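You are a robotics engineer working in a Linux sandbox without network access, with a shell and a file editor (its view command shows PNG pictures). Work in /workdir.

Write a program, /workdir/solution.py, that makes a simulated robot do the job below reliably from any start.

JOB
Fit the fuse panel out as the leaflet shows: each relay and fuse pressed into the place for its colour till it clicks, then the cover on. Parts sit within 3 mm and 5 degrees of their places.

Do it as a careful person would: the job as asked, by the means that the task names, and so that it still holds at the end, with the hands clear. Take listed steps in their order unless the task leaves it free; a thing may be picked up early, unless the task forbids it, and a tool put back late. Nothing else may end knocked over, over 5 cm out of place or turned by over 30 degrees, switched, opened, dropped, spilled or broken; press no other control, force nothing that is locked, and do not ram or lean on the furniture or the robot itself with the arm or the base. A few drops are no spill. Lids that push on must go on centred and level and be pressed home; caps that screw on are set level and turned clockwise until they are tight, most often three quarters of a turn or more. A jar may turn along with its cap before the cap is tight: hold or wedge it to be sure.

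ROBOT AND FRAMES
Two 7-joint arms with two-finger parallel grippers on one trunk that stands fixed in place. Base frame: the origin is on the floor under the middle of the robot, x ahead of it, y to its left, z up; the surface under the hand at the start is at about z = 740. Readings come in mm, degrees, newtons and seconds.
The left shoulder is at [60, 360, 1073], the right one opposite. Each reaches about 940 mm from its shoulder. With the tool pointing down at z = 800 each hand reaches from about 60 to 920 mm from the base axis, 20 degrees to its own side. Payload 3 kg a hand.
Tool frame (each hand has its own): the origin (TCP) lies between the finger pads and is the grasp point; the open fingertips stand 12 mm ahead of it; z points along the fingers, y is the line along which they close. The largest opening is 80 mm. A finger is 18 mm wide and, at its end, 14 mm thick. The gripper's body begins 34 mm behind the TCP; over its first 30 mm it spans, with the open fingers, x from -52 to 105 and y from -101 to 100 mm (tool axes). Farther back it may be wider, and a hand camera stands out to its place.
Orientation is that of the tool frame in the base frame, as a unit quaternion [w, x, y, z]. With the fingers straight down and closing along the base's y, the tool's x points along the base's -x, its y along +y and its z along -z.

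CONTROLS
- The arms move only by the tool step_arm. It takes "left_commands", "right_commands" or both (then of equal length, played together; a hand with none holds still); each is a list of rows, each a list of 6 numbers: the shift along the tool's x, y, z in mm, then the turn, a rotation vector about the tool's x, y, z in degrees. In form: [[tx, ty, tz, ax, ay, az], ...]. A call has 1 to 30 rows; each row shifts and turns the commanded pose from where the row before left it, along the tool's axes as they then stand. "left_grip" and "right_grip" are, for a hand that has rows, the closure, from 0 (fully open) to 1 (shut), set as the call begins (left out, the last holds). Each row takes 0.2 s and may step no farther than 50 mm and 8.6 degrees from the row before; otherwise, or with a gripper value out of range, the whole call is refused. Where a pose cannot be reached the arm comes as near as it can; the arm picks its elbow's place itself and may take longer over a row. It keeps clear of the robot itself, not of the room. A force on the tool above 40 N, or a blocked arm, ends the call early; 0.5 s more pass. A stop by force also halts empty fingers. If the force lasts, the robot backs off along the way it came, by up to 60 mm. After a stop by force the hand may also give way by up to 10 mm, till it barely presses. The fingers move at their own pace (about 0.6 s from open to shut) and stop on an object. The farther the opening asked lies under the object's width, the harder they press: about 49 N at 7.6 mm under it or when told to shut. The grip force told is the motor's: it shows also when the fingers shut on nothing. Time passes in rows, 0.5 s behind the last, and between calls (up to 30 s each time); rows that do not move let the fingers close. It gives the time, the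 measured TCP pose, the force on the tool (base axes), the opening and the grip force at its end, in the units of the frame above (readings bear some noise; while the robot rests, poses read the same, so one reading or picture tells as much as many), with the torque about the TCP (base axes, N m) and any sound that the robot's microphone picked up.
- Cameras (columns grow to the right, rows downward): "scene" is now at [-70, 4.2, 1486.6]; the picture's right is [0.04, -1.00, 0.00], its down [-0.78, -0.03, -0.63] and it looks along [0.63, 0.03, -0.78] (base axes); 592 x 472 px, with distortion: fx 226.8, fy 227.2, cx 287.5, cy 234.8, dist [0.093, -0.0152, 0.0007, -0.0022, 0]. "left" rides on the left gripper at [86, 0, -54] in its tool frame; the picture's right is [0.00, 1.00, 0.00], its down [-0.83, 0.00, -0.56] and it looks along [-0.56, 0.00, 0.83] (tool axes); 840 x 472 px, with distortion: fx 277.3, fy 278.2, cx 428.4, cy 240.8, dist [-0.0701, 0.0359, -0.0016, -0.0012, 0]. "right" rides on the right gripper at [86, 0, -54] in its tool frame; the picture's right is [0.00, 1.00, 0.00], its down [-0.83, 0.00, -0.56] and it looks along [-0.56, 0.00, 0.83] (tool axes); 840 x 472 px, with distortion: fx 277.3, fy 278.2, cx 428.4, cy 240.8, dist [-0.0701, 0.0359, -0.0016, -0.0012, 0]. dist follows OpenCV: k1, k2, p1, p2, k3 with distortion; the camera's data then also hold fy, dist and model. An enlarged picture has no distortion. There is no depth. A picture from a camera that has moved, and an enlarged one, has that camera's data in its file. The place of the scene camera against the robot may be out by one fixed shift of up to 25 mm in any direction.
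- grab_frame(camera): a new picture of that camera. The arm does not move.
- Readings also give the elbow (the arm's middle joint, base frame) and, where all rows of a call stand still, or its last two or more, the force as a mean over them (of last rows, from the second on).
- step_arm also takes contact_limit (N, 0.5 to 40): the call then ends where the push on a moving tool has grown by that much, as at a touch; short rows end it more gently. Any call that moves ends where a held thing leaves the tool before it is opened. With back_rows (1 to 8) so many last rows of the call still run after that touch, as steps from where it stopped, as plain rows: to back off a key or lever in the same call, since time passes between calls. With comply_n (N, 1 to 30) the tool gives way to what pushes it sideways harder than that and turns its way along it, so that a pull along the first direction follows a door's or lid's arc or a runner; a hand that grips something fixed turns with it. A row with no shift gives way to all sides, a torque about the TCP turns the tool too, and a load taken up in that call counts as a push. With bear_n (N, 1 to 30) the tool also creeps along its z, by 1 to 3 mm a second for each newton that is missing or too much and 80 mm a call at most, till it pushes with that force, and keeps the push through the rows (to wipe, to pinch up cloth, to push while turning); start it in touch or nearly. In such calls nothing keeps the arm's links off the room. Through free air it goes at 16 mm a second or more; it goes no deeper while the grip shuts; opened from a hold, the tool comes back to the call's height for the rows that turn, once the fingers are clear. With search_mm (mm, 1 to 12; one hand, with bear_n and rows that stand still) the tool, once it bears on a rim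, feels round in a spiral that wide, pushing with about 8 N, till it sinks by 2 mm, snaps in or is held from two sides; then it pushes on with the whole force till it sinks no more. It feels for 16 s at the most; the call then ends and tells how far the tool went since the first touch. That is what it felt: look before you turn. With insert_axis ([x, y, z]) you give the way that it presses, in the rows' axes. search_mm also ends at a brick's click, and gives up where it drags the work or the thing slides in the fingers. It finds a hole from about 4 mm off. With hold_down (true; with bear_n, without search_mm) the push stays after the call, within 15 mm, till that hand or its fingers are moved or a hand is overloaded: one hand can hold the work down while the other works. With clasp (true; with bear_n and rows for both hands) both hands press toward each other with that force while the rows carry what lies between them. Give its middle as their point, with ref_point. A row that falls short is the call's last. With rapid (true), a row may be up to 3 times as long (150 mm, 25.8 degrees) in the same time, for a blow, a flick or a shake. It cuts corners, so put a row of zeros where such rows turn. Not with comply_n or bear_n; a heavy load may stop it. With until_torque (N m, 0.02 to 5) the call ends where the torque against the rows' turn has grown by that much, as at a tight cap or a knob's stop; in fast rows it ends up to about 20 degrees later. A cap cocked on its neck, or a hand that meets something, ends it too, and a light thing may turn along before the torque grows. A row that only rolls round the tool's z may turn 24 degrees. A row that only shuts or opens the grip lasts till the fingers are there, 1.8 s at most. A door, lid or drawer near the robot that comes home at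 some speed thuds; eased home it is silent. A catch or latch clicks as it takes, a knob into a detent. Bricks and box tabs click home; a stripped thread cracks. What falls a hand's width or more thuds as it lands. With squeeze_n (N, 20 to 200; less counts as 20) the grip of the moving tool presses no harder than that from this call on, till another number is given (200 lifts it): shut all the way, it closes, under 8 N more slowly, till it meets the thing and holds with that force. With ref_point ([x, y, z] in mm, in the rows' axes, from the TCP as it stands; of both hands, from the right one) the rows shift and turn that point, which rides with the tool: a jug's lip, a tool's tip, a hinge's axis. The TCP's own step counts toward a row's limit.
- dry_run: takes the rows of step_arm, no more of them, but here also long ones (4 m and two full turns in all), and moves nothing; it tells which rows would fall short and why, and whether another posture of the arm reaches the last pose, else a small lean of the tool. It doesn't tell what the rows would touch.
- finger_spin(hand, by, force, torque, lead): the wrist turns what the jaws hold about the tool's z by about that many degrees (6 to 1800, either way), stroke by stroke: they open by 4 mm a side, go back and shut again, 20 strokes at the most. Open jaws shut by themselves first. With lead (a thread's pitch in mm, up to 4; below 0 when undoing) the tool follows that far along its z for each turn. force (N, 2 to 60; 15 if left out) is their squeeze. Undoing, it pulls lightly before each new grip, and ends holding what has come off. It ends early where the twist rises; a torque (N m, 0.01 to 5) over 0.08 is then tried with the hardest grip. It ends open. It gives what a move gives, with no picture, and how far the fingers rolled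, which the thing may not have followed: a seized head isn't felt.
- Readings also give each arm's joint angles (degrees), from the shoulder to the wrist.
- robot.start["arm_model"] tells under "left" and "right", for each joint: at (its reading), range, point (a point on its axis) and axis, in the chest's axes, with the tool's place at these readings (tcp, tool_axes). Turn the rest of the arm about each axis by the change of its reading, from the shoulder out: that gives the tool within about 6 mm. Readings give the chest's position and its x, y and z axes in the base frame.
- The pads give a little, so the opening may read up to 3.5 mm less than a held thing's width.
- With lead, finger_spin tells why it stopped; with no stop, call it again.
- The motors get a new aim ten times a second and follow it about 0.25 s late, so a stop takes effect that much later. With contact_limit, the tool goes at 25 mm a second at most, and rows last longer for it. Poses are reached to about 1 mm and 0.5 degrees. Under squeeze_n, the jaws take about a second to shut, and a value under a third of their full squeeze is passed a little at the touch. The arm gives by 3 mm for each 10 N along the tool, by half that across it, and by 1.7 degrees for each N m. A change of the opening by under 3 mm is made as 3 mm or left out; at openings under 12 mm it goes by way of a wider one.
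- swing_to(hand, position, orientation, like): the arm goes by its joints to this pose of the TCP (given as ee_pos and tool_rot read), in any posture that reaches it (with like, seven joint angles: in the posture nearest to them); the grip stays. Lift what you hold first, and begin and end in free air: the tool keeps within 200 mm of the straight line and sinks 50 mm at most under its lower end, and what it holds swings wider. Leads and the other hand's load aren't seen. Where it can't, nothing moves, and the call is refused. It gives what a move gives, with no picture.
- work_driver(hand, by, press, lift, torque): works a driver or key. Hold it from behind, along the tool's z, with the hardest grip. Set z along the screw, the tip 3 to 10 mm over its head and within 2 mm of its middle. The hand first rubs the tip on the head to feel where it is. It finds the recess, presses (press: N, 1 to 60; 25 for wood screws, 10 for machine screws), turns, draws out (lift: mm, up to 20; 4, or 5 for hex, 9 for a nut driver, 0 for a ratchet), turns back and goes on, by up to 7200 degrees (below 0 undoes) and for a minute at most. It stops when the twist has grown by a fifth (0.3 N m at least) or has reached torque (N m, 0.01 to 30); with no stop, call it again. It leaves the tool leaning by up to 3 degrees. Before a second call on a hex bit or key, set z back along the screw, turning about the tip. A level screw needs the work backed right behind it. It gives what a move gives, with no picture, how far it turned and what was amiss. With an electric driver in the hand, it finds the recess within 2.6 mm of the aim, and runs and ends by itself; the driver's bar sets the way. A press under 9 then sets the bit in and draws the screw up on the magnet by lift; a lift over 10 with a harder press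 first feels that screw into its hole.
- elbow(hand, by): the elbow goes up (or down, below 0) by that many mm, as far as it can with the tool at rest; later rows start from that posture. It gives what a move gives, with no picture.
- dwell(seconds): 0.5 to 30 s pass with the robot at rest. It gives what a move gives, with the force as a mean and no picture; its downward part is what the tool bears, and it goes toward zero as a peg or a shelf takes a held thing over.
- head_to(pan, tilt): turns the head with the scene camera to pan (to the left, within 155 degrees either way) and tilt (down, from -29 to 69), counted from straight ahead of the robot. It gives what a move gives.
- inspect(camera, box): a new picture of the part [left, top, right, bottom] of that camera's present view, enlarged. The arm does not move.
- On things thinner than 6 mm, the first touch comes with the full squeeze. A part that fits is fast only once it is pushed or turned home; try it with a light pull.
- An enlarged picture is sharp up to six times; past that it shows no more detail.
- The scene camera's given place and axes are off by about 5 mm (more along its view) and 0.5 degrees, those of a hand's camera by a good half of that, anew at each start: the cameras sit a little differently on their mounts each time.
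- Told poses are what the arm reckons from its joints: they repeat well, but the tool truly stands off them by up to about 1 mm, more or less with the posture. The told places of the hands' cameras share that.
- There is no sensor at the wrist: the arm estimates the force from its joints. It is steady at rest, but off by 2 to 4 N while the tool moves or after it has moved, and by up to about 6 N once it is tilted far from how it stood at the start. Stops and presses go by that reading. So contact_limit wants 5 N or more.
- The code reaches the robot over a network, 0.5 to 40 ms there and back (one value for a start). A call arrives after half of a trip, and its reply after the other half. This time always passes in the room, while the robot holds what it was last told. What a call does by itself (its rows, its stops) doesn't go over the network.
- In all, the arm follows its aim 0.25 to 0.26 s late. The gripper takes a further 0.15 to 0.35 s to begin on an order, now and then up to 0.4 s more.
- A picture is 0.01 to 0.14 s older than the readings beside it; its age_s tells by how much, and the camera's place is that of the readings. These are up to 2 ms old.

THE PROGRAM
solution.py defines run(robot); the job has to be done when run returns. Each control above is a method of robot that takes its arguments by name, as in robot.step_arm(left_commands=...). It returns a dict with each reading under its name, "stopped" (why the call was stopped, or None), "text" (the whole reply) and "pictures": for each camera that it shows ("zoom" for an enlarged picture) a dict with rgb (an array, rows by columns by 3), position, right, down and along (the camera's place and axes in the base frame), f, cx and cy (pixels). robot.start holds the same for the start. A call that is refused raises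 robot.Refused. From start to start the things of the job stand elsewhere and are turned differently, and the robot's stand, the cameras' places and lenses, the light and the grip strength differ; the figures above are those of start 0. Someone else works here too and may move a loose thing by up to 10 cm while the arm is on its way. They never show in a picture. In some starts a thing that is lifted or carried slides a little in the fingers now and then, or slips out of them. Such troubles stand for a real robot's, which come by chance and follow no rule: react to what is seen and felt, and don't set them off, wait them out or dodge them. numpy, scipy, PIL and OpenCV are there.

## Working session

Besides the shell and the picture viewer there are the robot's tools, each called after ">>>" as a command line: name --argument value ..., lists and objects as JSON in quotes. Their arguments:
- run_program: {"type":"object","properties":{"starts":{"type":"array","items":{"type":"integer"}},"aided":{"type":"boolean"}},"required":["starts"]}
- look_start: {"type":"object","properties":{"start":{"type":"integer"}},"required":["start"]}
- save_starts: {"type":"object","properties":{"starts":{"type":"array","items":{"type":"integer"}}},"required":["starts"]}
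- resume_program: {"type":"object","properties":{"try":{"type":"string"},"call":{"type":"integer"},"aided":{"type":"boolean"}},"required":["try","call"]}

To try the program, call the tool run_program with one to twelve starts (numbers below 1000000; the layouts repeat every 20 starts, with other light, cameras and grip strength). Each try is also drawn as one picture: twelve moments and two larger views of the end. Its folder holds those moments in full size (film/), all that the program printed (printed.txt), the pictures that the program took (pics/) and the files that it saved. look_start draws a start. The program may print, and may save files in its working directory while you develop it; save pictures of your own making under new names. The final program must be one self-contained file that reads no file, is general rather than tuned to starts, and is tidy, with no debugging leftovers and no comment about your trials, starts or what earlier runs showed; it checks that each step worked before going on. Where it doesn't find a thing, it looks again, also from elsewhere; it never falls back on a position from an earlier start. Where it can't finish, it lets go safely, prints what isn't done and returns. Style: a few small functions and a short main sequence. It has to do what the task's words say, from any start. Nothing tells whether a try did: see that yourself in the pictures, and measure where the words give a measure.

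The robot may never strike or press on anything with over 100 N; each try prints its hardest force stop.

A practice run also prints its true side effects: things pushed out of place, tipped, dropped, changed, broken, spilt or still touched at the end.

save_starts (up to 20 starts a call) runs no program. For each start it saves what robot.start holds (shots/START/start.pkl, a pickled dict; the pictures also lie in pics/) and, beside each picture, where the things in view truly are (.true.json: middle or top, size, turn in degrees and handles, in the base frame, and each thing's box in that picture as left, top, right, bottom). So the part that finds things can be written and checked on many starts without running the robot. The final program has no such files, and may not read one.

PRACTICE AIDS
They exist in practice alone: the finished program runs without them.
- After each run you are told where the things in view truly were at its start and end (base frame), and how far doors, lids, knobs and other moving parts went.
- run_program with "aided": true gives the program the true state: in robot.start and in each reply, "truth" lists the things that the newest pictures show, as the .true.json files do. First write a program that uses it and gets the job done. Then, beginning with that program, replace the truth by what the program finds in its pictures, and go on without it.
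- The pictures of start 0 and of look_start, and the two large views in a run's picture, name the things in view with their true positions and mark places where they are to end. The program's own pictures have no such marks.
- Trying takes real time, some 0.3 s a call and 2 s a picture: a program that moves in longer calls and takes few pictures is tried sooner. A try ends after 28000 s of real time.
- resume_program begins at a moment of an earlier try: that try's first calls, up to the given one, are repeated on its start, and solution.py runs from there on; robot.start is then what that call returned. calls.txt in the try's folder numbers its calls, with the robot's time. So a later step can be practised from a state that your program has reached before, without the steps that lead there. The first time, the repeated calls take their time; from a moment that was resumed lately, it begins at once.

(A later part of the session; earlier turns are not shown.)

View /workdir/v/scenes0.png

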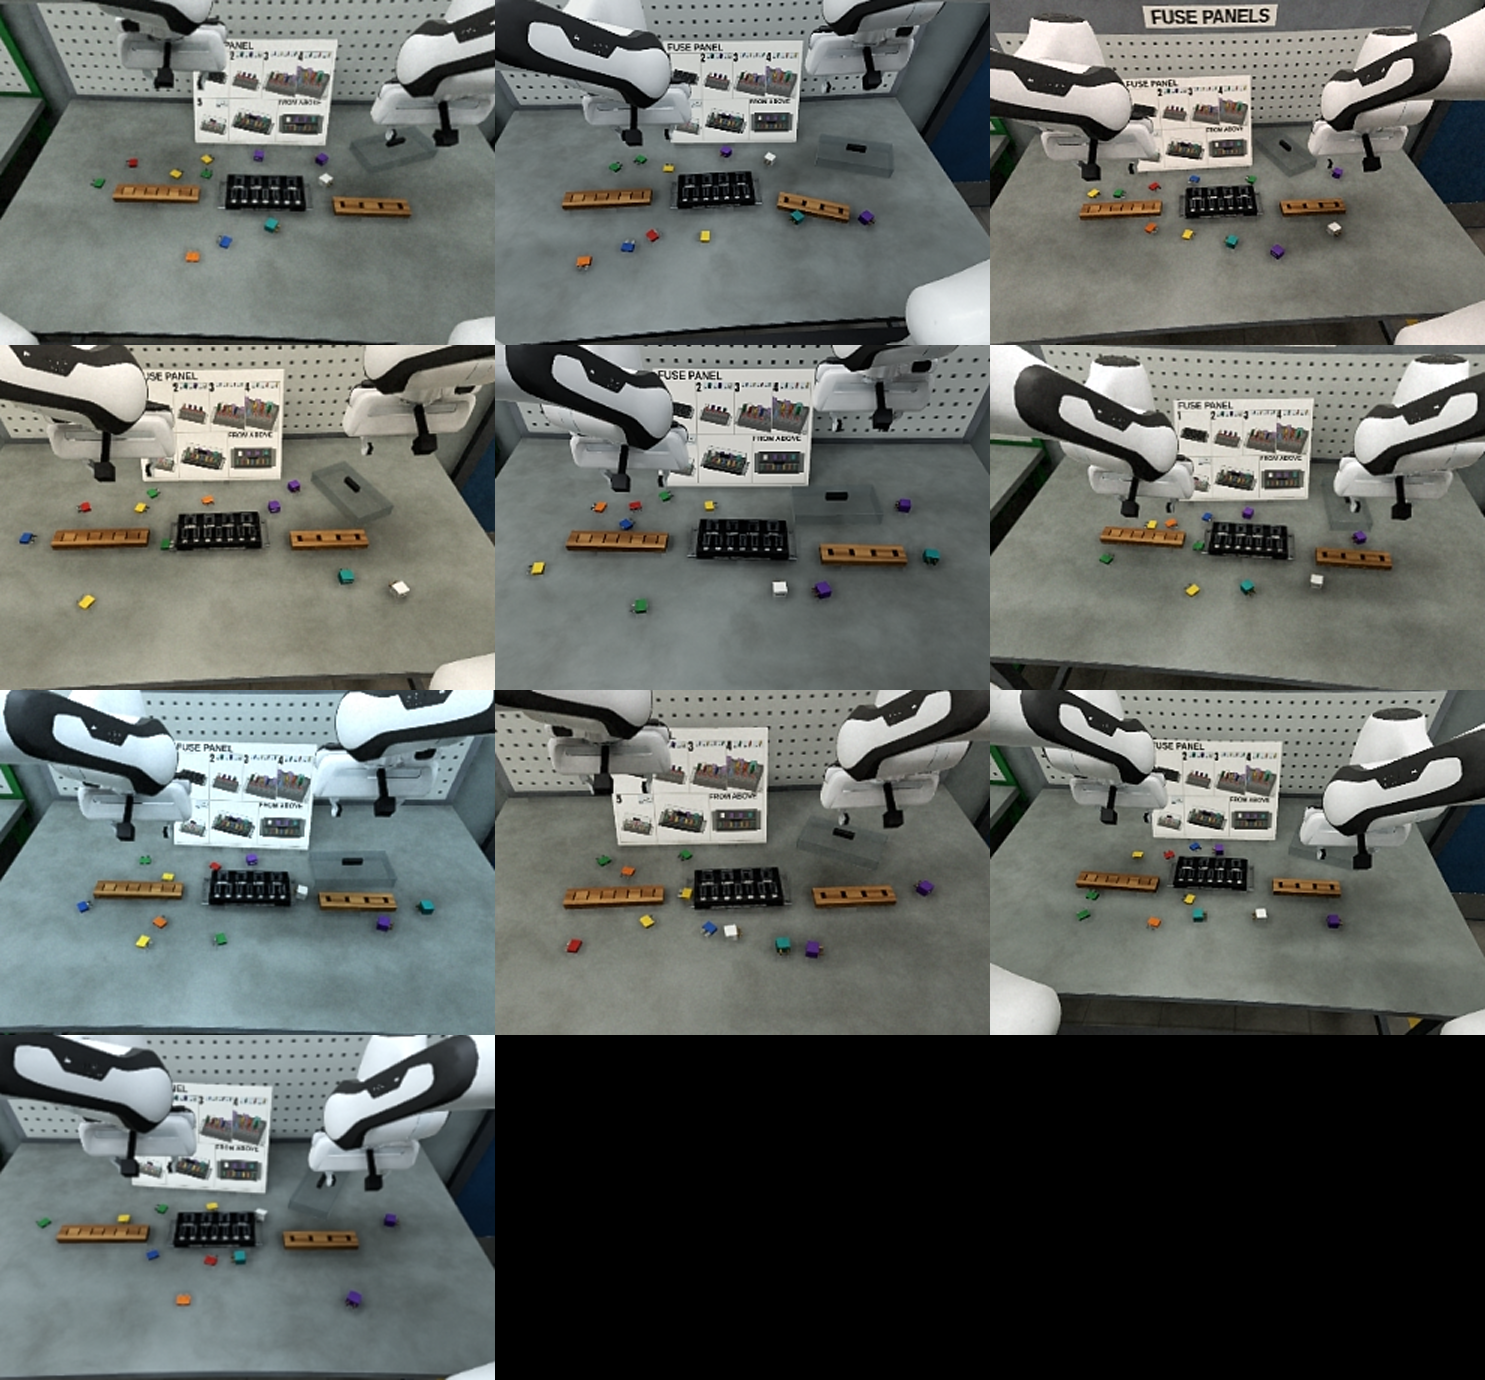

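View /workdir/v/scenes1.png

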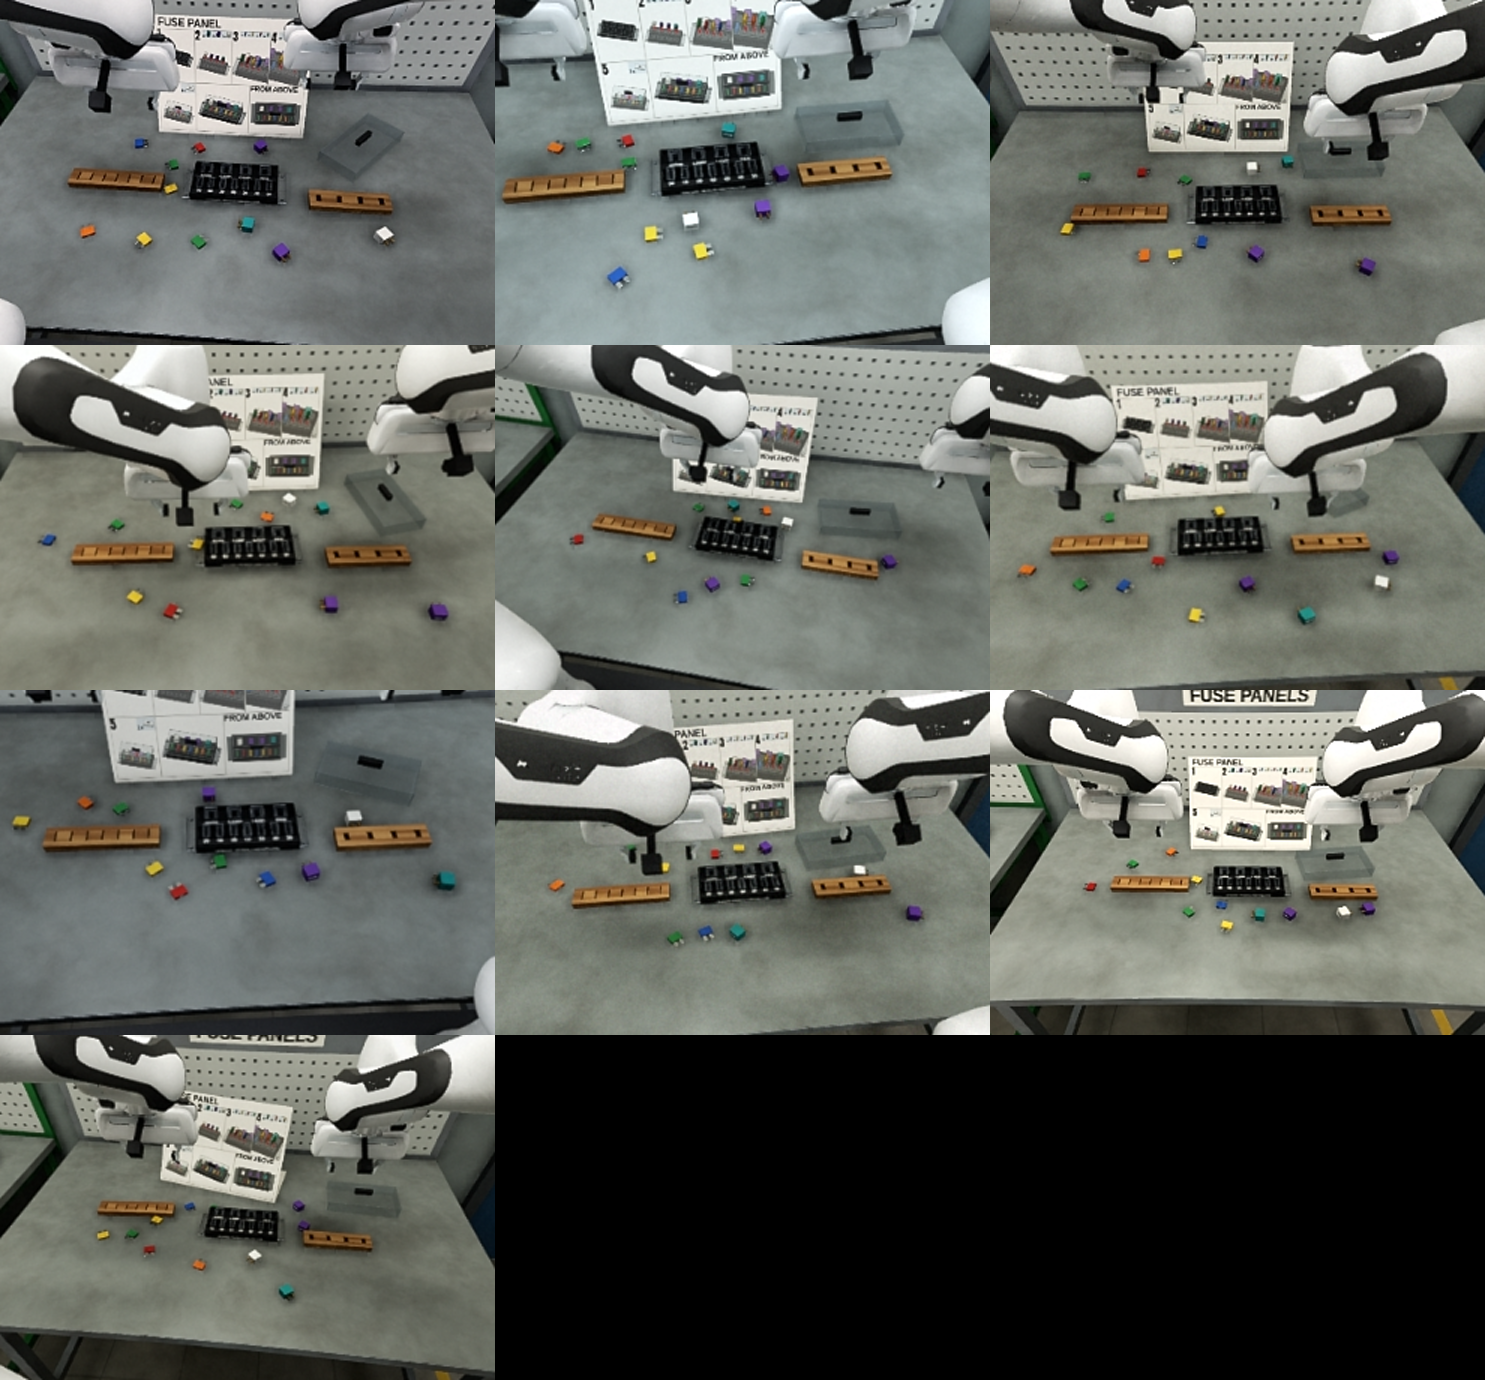

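```bash
cd /workdir; cat > lib0.py <<'EOF'
import numpy as np, cv2
from scipy.spatial.transform import Rotation as Rot
def qmat(q): return Rot.from_quat([q[1],q[2],q[3],q[0]]).as_matrix()
def matq(R):
    q=Rot.from_matrix(R).as_quat(); return [q[3],q[0],q[1],q[2]]
DOWN=np.diag([-1.,1,-1])
def Rz(a): return Rot.from_euler('z',a,degrees=True).as_matrix()
def Ry(a): return Rot.from_euler('y',a,degrees=True).as_matrix()
def Rx(a): return Rot.from_euler('x',a,degrees=True).as_matrix()
class Bot:
    def __init__(s,robot):
        s.r=robot; s.last=robot.start
    def pose(s,h): return np.array(s.last[h+'_ee_pos']), qmat(s.last[h+'_tool_rot'])
    def rows(s,h,p,R,step=45,turn=8):
        p0,R0=s.pose(h)
        rv=Rot.from_matrix(R0.T@R).as_rotvec()
        n=int(max(1,np.ceil(np.linalg.norm(p-p0)/step),np.ceil(np.degrees(np.linalg.norm(rv))/turn)))
        out=[];Rc=R0
        for i in range(n):
            out.append(list(Rc.T@(p-p0)/n)+list(np.degrees(rv)/n))
            Rc=Rc@Rot.from_rotvec(rv/n).as_matrix()
        return out
    def move(s,h,p,R,grip=None,step=45,turn=8,**k):
        rows=s.rows(h,np.array(p,float),R,step,turn)
        if grip is not None: k[h+'_grip']=grip
        for i in range(0,len(rows),30):
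            s.last=s.r.step_arm(**{h+'_commands':rows[i:i+30]},**k)
        return s.last
EOF
cat lib0.py > solution.py; cat >> solution.py <<'EOF'
def run(robot):
    b=Bot(robot)
    r=b.move('left',[450,420,1050],DOWN)
    print(r['text']); print(r.keys(), r['pictures'].keys())
    r=b.move('right',[450,-420,1050],DOWN)
    r=robot.grab_frame(camera='scene'); print(r['text'])
    r=robot.inspect(camera='scene',box=[255,120,360,203]); print(r['text']); print({k:(v if k!='rgb' else v.shape) for k,v in r['pictures']['zoom'].items()})
    r=robot.inspect(camera='scene',box=[255,190,360,260])
    r=robot.inspect(camera='scene',box=[190,180,420,290])
    # camera looking straight down above the panel
    R=DOWN@Ry(34.3)
    cam=np.array([580,-35,960.])
    r=b.move('right',cam-R@np.array([86,0,-54]),R)
    print(r['text'])
    r=robot.grab_frame(camera='right')
    r=robot.inspect(camera='right',box=[230,130,630,350]); print({k:(v if k!='rgb' else v.shape) for k,v in r['pictures']['zoom'].items()})
    r=robot.inspect(camera='right',box=[300,170,440,250])
    r=robot.inspect(camera='right',box=[300,240,440,320])
    # leaflet
    R=DOWN@Ry(-25)
    cam=np.array([600,-35,1000.])
    r=b.move('right',cam-R@np.array([86,0,-54]),R)
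    r=robot.grab_frame(camera='right')
    r=robot.inspect(camera='right',box=[180,60,680,360])
EOF
```

```text
(no output)
```

>>> run_program --starts '[0]' --aided true

```text
start 0: the program ran to its end; ended at 8 s after 14 calls; force stops 0; side effects: none; picture: runs/002_start0/film.png
truly, at the start (base frame, mm): fuse panel cover middle [759.0, -443.0, 768.0], turned 110.0 degrees; green blade fuse middle [605.0, 437.0, 744.0], turned 82.0 degrees; red blade fuse middle [690.0, 359.0, 744.0], turned 98.0 degrees; yellow blade fuse middle [717.0, 124.0, 744.0], turned -47.0 degrees; blue blade fuse middle [415.0, 58.0, 744.0], turned 68.0 degrees; yellow blade fuse middle [652.0, 212.0, 744.0], turned -32.0 degrees; orange blade fuse middle [373.0, 132.0, 744.0], turned 0.0 degrees; green blade fuse middle [655.0, 123.0, 744.0], turned -20.0 degrees; white plug-in relay middle [626.0, -230.0, 751.0], turned -137.0 degrees; purple plug-in relay middle [722.0, -223.0, 751.0], turned 46.0 degrees; purple plug-in relay middle [734.0, -35.0, 751.0], turned -8.0 degrees; teal plug-in relay middle [461.0, -69.0, 751.0], turned -120.0 degrees; relay strip middle [535.0, -335.0, 749.0], turned -90.0 degrees; fuse strip middle [565.0, 255.0, 749.0], turned -90.0 degrees; leaflet middle [889.0, -38.0, 873.0], turned -90.0 degrees
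truly, at the end (base frame, mm): fuse panel cover middle [759.0, -443.0, 768.0], turned 110.0 degrees; green blade fuse middle [605.0, 437.0, 744.0], turned 82.0 degrees; red blade fuse middle [690.0, 359.0, 744.0], turned 98.0 degrees; yellow blade fuse middle [717.0, 124.0, 744.0], turned -47.0 degrees; blue blade fuse middle [415.0, 58.0, 744.0], turned 68.0 degrees; yellow blade fuse middle [652.0, 212.0, 744.0], turned -32.0 degrees; orange blade fuse middle [373.0, 132.0, 744.0], turned 0.0 degrees; green blade fuse middle [655.0, 123.0, 744.0], turned -20.0 degrees; white plug-in relay middle [626.0, -230.0, 751.0], turned -137.0 degrees; purple plug-in relay middle [722.0, -223.0, 751.0], turned 46.0 degrees; purple plug-in relay middle [734.0, -35.0, 751.0], turned -8.0 degrees; teal plug-in relay middle [461.0, -69.0, 751.0], turned -120.0 degrees; leaflet middle [889.0, -38.0, 873.0], turned -90.0 degrees; fuse strip middle [565.0, 255.0, 749.0], turned -90.0 degrees; relay strip middle [535.0, -335.0, 749.0], turned -90.0 degrees
.1, 0.17]
left_finger_gap: 79.9
left_grip_force: 0.0
left_joint angles: [3.8, -26.3, -12.2, 148.2, -6.1, 57.7, -4.0]
left_elbow: [-7.0, 382.2, 1391.8]
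right_ee_pos: [520.5, -344.8, 1014.3]
right_tool_rot: [0.0, 0.0, 1.0, 0.001]
right_wrist_force: [-1.9, -1.5, -0.3]
right_ft_torque: [0.2, -0.24, 0.04]
right_finger_gap: 79.9
right_grip_force: 0.1
right_joint angles: [1.7, -10.7, 0.1, 139.7, 0.1, 51.0, 1.8]
right_elbow: [82.0, -358.8, 1398.8]
left joints allow a turn about the tool's z of: [250.0, -180.0]
chest position: [0.1, -0.4, 1073.1]
chest axes: [[1.0, 0.0001, -0.0001], [-0.0001, 1.0, 0.0002], [0.0001, -0.0002, 1.0]]
head pan, tilt: [2.5, 51.0]
dict_keys(['stopped', 'text', 'clock', 'left_ee_pos', 'left_tool_rot', 'left_wrist_force', 'left_ft_torque', 'left_finger_gap', 'left_grip_force', 'left_joint angles', 'left_elbow', 'right_ee_pos', 'right_tool_rot', 'right_wrist_force', 'right_ft_torque', 'right_finger_gap', 'right_grip_force', 'right_joint angles', 'right_elbow', "left joints allow a turn about the tool's z of", 'chest position', 'chest axes', 'head pan, tilt', 'truth', 'pictures']) dict_keys([])
taken
5.68 times; it has an f, cx and cy of its own
{'position': array([ -69.9,    4.3, 1486.6]), 'right': array([ 4.36e-02, -9.99e-01,  1.00e-04]), 'down': array([-0.7764, -0.0339, -0.6293]), 'along': array([ 0.6287,  0.0274, -0.7772]), 'f': 1288.8, 'cx': 183.6, 'cy': 646.3, 'age_s': 0.034, 'rgb': (476, 592, 3)}
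clock: 5.8
left_ee_pos: [448.8, 419.5, 1050.1]
left_tool_rot: [0.001, 0.001, 1.0, 0.0]
left_wrist_force: [0.2, -0.4, 0.1]
left_ft_torque: [0.18, 0.06, 0.12]
left_finger_gap: 79.9
left_grip_force: 0.1
left_joint angles: [3.8, -26.2, -12.0, 148.1, -6.2, 57.7, -3.7]
left_elbow: [-6.0, 381.9, 1392.0]
right_ee_pos: [619.6, -36.6, 863.9]
right_tool_rot: [-0.297, 0.0, 0.955, -0.005]
right_wrist_force: [-0.9, -0.2, -1.5]
right_ft_torque: [-0.08, 0.22, 0.12]
right_finger_gap: 79.9
right_grip_force: 0.1
right_joint angles: [18.3, 53.4, 11.4, 66.8, 5.7, 91.6, 26.3]
right_elbow: [341.9, -250.2, 1195.9]
right joints allow a turn about the tool's z of: [100.0, -260.0]
chest position: [-0.4, -0.3, 1073.1]
chest axes: [[1.0, 0.0, 0.0003], [0.0, 1.0, 0.0001], [-0.0003, -0.0001, 1.0]]
head pan, tilt: [2.5, 51.0]
{'position': array([579.7, -36. , 957.3]), 'right': array([-0.0028,  1.    , -0.0082]), 'down': array([ 1.    ,  0.0027, -0.0057]), 'along': array([-0.0057, -0.0082, -0.9999]), 'f': 562.9, 'cx': 415.2, 'cy': 237.9, 'age_s': 0.022, 'rgb': (475, 840, 3)}
```

```bash
cd /workdir; ls runs runs/002_start0 runs/002_start0/*/; cat runs/002_start0/calls.txt | cut -c1-200
```

```text
runs:
002_start0

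runs/002_start0:
calls.txt
film
film.png
pics
printed.txt
solution.py

runs/002_start0/film/:
00_0s.png
01_0s.png
02_0s.png
03_3s.png
04_3s.png
05_3s.png
06_3s.png
07_3s.png
08_3s.png
09_8s.png
10_8s.png
11_8s.png

runs/002_start0/pics/:
000_left.json
000_left.png
000_right.json
000_right.png
000_scene.json
000_scene.png
003_scene.json
003_scene.png
004_zoom.json
004_zoom.png
005_zoom.json
005_zoom.png
006_zoom.json
006_zoom.png
008_right.json
008_right.png
009_zoom.json
009_zoom.png
010_zoom.json
010_zoom.png
011_zoom.json
011_zoom.png
013_right.json
013_right.png
014_zoom.json
014_zoom.png
1 1.9 s step_arm
2 3.0 s step_arm
3 3.0 s grab_frame
4 3.1 s inspect
5 3.1 s inspect
6 3.1 s inspect
7 5.8 s step_arm
8 5.8 s grab_frame
9 5.8 s inspect
10 5.8 s inspect
11 5.8 s inspect
12 7.9 s step_arm
13 7.9 s grab_frame
14 8.0 s inspect
```

View /workdir/runs/002_start0/pics/004_zoom.png

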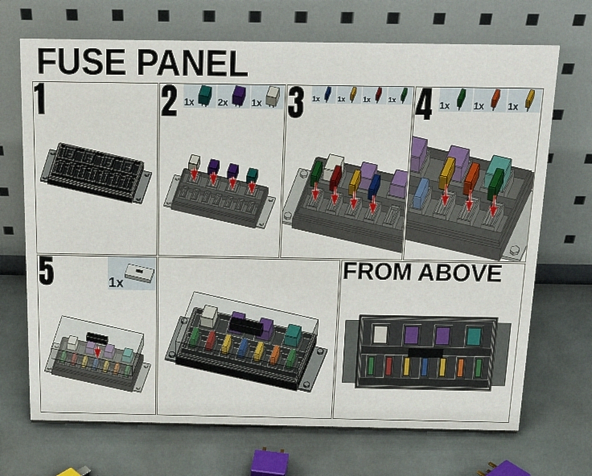

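View /workdir/runs/002_start0/pics/014_zoom.png

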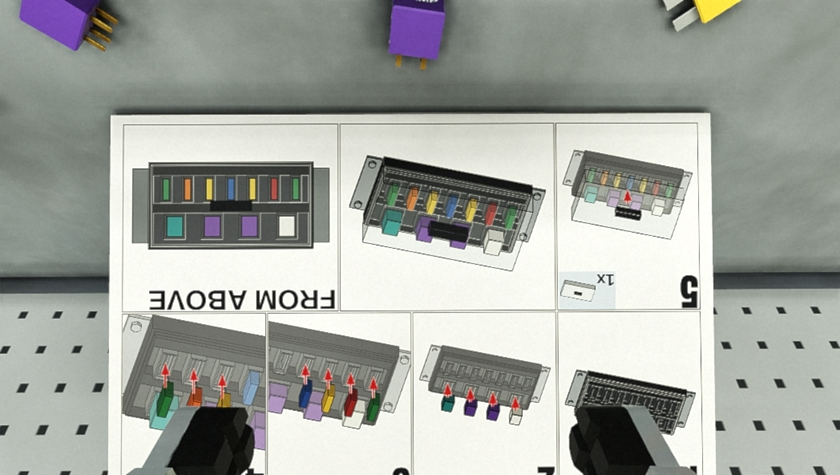

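View /workdir/runs/002_start0/pics/009_zoom.png

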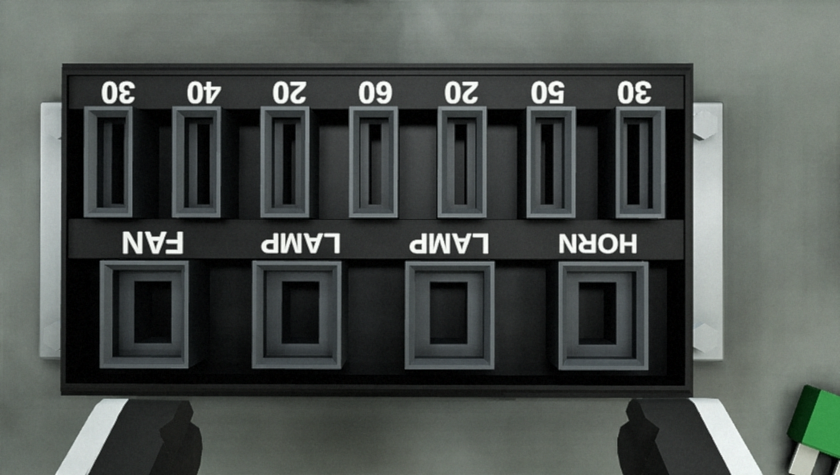

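View /workdir/runs/002_start0/pics/010_zoom.png

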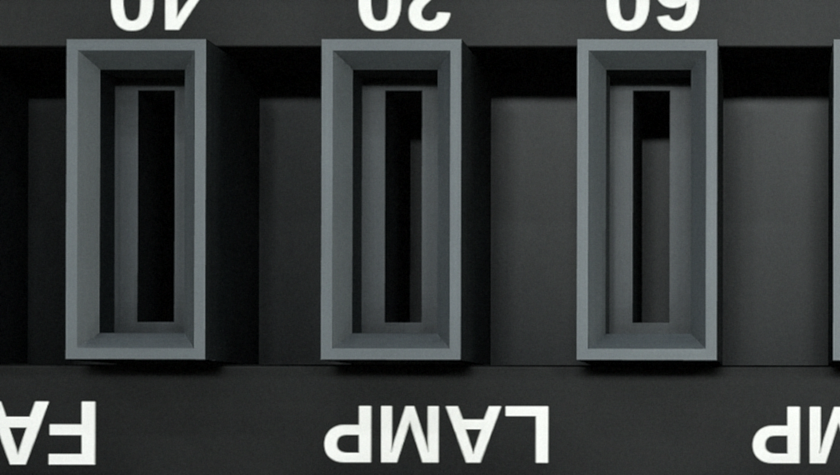

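View /workdir/runs/002_start0/pics/005_zoom.png

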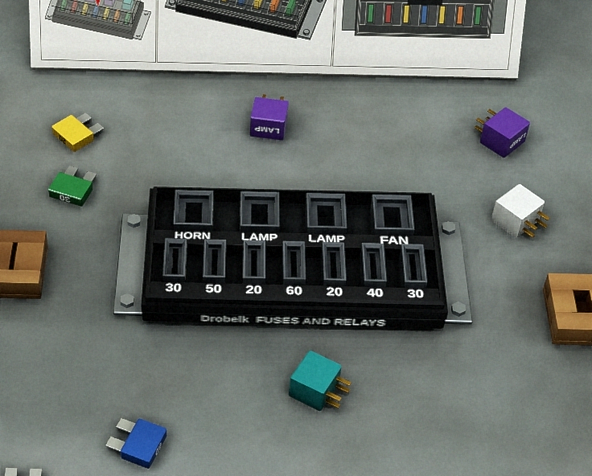

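```bash
cd /workdir; cat lib0.py > solution.py; cat >> solution.py <<'EOF'
CAM=np.array([86,0,-54.])
def run(robot):
    b=Bot(robot)
    def mv(h,p,R,**k):
        r=b.move(h,p,R,**k); r=b.move(h,p,R)
        print(h,np.round(p),r[h+'_ee_pos'],r['stopped'],r[h+'_joint angles'],r[h+'_finger_gap'])
    def look(h,cam,R,boxes):
        mv(h,np.array(cam)-R@CAM,R)
        for bx in boxes: robot.inspect(camera=h,box=bx)
    mv('right',[520,-120,950],DOWN)
    R=Rz(-90)@DOWN@Ry(34.3-90)
    look('left',[520,250,1000],R,[[290,140,570,320],[358,240,498,319]])
    mv('right',[520,-120,950],Rz(90)@DOWN,grip=0.7)
    look('left',[520,250,980],R,[[290,140,570,320],[358,220,498,299]])
    mv('right',[450,-400,1050],DOWN)
    # parts from above
    R=DOWN@Ry(34.3)
    look('left',[655,170,1000],R,[])
    look('left',[655,170,920],R,[[288,161,568,319]])
    look('left',[565,255,960],R,[[228,128,628,352]])
    look('left',[450,400,1100],R,[])
    look('right',[670,-230,940],R,[[288,141,568,339]])
    look('right',[700,-443,1020],R,[[248,170,608,410]])
    look('right',[560,-443,950],DOWN,[[248,100,608,340]])
    look('right',[460,-69,940],R,[[358,200,498,280]])
    look('right',[420,-35,960],DOWN,[[268,160,588,340]])
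EOF
```

```text
(no output)
```

>>> run_program --starts '[0]'

```text
start 0: the program ran to its end; ended at 39 s after 39 calls; force stops 0; side effects: none; picture: runs/003_start0/film.png
truly, at the start (base frame, mm): fuse panel cover middle [759.0, -443.0, 768.0], turned 110.0 degrees; green blade fuse middle [605.0, 437.0, 744.0], turned 82.0 degrees; red blade fuse middle [690.0, 359.0, 744.0], turned 98.0 degrees; yellow blade fuse middle [717.0, 124.0, 744.0], turned -47.0 degrees; blue blade fuse middle [415.0, 58.0, 744.0], turned 68.0 degrees; yellow blade fuse middle [652.0, 212.0, 744.0], turned -32.0 degrees; orange blade fuse middle [373.0, 132.0, 744.0], turned 0.0 degrees; green blade fuse middle [655.0, 123.0, 744.0], turned -20.0 degrees; white plug-in relay middle [626.0, -230.0, 751.0], turned -137.0 degrees; purple plug-in relay middle [722.0, -223.0, 751.0], turned 46.0 degrees; purple plug-in relay middle [734.0, -35.0, 751.0], turned -8.0 degrees; teal plug-in relay middle [461.0, -69.0, 751.0], turned -120.0 degrees; relay strip middle [535.0, -335.0, 749.0], turned -90.0 degrees; fuse strip middle [565.0, 255.0, 749.0], turned -90.0 degrees; leaflet middle [889.0, -38.0, 873.0], turned -90.0 degrees
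truly, at the end (base frame, mm): fuse panel cover middle [759.0, -443.0, 768.0], turned 110.0 degrees; green blade fuse middle [605.0, 437.0, 744.0], turned 82.0 degrees; red blade fuse middle [690.0, 359.0, 744.0], turned 98.0 degrees; yellow blade fuse middle [717.0, 124.0, 744.0], turned -47.0 degrees; blue blade fuse middle [415.0, 58.0, 744.0], turned 68.0 degrees; yellow blade fuse middle [652.0, 212.0, 744.0], turned -32.0 degrees; orange blade fuse middle [373.0, 132.0, 744.0], turned 0.0 degrees; green blade fuse middle [655.0, 123.0, 744.0], turned -20.0 degrees; white plug-in relay middle [626.0, -230.0, 751.0], turned -137.0 degrees; purple plug-in relay middle [722.0, -223.0, 751.0], turned 46.0 degrees; purple plug-in relay middle [734.0, -35.0, 751.0], turned -8.0 degrees; teal plug-in relay middle [461.0, -69.0, 751.0], turned -120.0 degrees; fuse strip middle [565.0, 255.0, 749.0], turned -90.0 degrees; relay strip middle [535.0, -335.0, 749.0], turned -90.0 degrees; leaflet middle [889.0, -38.0, 873.0], turned -90.0 degrees
right [ 520 -120  950] [520.2, -120.8, 950.8] None [13.5, 4.7, 14.0, 132.3, -1.6, 43.1, 28.6] 79.9
left [ 520.  157. 1041.] [520.5, 157.0, 1041.0] None [25.9, -5.7, -16.7, 137.7, 66.4, 60.4, -123.1] 79.9
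right [ 520 -120  950] [520.0, -119.8, 949.7] None [9.5, 5.1, 18.1, 132.0, -2.3, 43.2, -60.9] 23.8
left [ 520.  157. 1021.] [519.7, 157.8, 1020.8] None [25.9, -3.6, -16.8, 138.5, 68.9, 59.9, -126.9] 79.9
right [ 450 -400 1050] [449.5, -399.4, 1049.5] None [-11.5, -26.1, 5.5, 148.4, 2.8, 57.7, -8.0] 23.8
left [696. 170. 907.] [696.4, 170.2, 907.3] None [23.4, 60.2, -19.7, 48.9, 22.4, 107.3, 7.7] 79.9
left [696. 170. 827.] [696.4, 169.6, 827.3] None [23.1, 65.8, -18.3, 50.2, 22.6, 100.1, 7.0] 79.9
left [606. 255. 867.] [605.8, 255.2, 866.4] None [31.1, 40.2, -26.6, 93.7, 19.5, 85.8, -3.0] 79.9
left [ 491.  400. 1007.] [490.5, 400.9, 1006.9] None [31.2, 7.1, -36.5, 119.1, 0.7, 89.4, -6.6] 79.9
right [ 711. -230.  847.] [710.1, -229.0, 847.1] None [4.0, 64.0, 11.5, 49.4, -3.6, 101.1, 12.5] 23.8
right [ 741. -443.  927.] [732.6, -402.8, 911.8] None [-3.4, 68.0, 1.2, 31.5, -2.9, 114.4, -3.3] 23.8
right [ 646. -443.  896.] [646.2, -443.4, 894.9] None [-9.6, 21.0, 1.6, 118.1, -1.4, 41.0, -7.4] 23.8
right [501. -69. 847.] [501.5, -69.2, 847.0] None [13.6, 33.2, 15.9, 106.6, 8.1, 71.8, 24.8] 23.8
right [506. -35. 906.] [505.7, -35.1, 905.8] None [22.3, 14.6, 13.8, 126.7, -5.4, 39.2, 40.0] 23.8
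```

```bash
cd /workdir; ls runs/003_start0/pics/*.png; cat > mont.py <<'EOF'
import sys,cv2,numpy as np
out,cols,w=sys.argv[1],int(sys.argv[2]),int(sys.argv[3])
ims=[cv2.imread(f) for f in sys.argv[4:]]
ims=[cv2.resize(i,(w,int(i.shape[0]*w/i.shape[1])),interpolation=cv2.INTER_AREA) for i in ims]
for i,f in zip(ims,sys.argv[4:]): cv2.putText(i,f.split('/')[-1][:-4],(3,14),0,0.45,(0,255,255),1)
h=max(i.shape[0] for i in ims)
ims=[np.pad(i,((0,h-i.shape[0]),(0,0),(0,0))) for i in ims]
while len(ims)%cols: ims.append(ims[0]*0)
cv2.imwrite(out,np.vstack([np.hstack(ims[r:r+cols]) for r in range(0,len(ims),cols)]))
EOF
f=($(ls runs/003_start0/pics/*zoom.png)); python3 mont.py v/a.png 2 840 ${f[@]:0:4}; python3 mont.py v/b.png 2 840 ${f[@]:4:8}
```

```text
runs/003_start0/pics/000_left.png
runs/003_start0/pics/000_right.png
runs/003_start0/pics/000_scene.png
runs/003_start0/pics/006_zoom.png
runs/003_start0/pics/007_zoom.png
runs/003_start0/pics/013_zoom.png
runs/003_start0/pics/014_zoom.png
runs/003_start0/pics/022_zoom.png
runs/003_start0/pics/025_zoom.png
runs/003_start0/pics/031_zoom.png
runs/003_start0/pics/035_zoom.png
runs/003_start0/pics/038_zoom.png
runs/003_start0/pics/042_zoom.png
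runs/003_start0/pics/045_zoom.png
```

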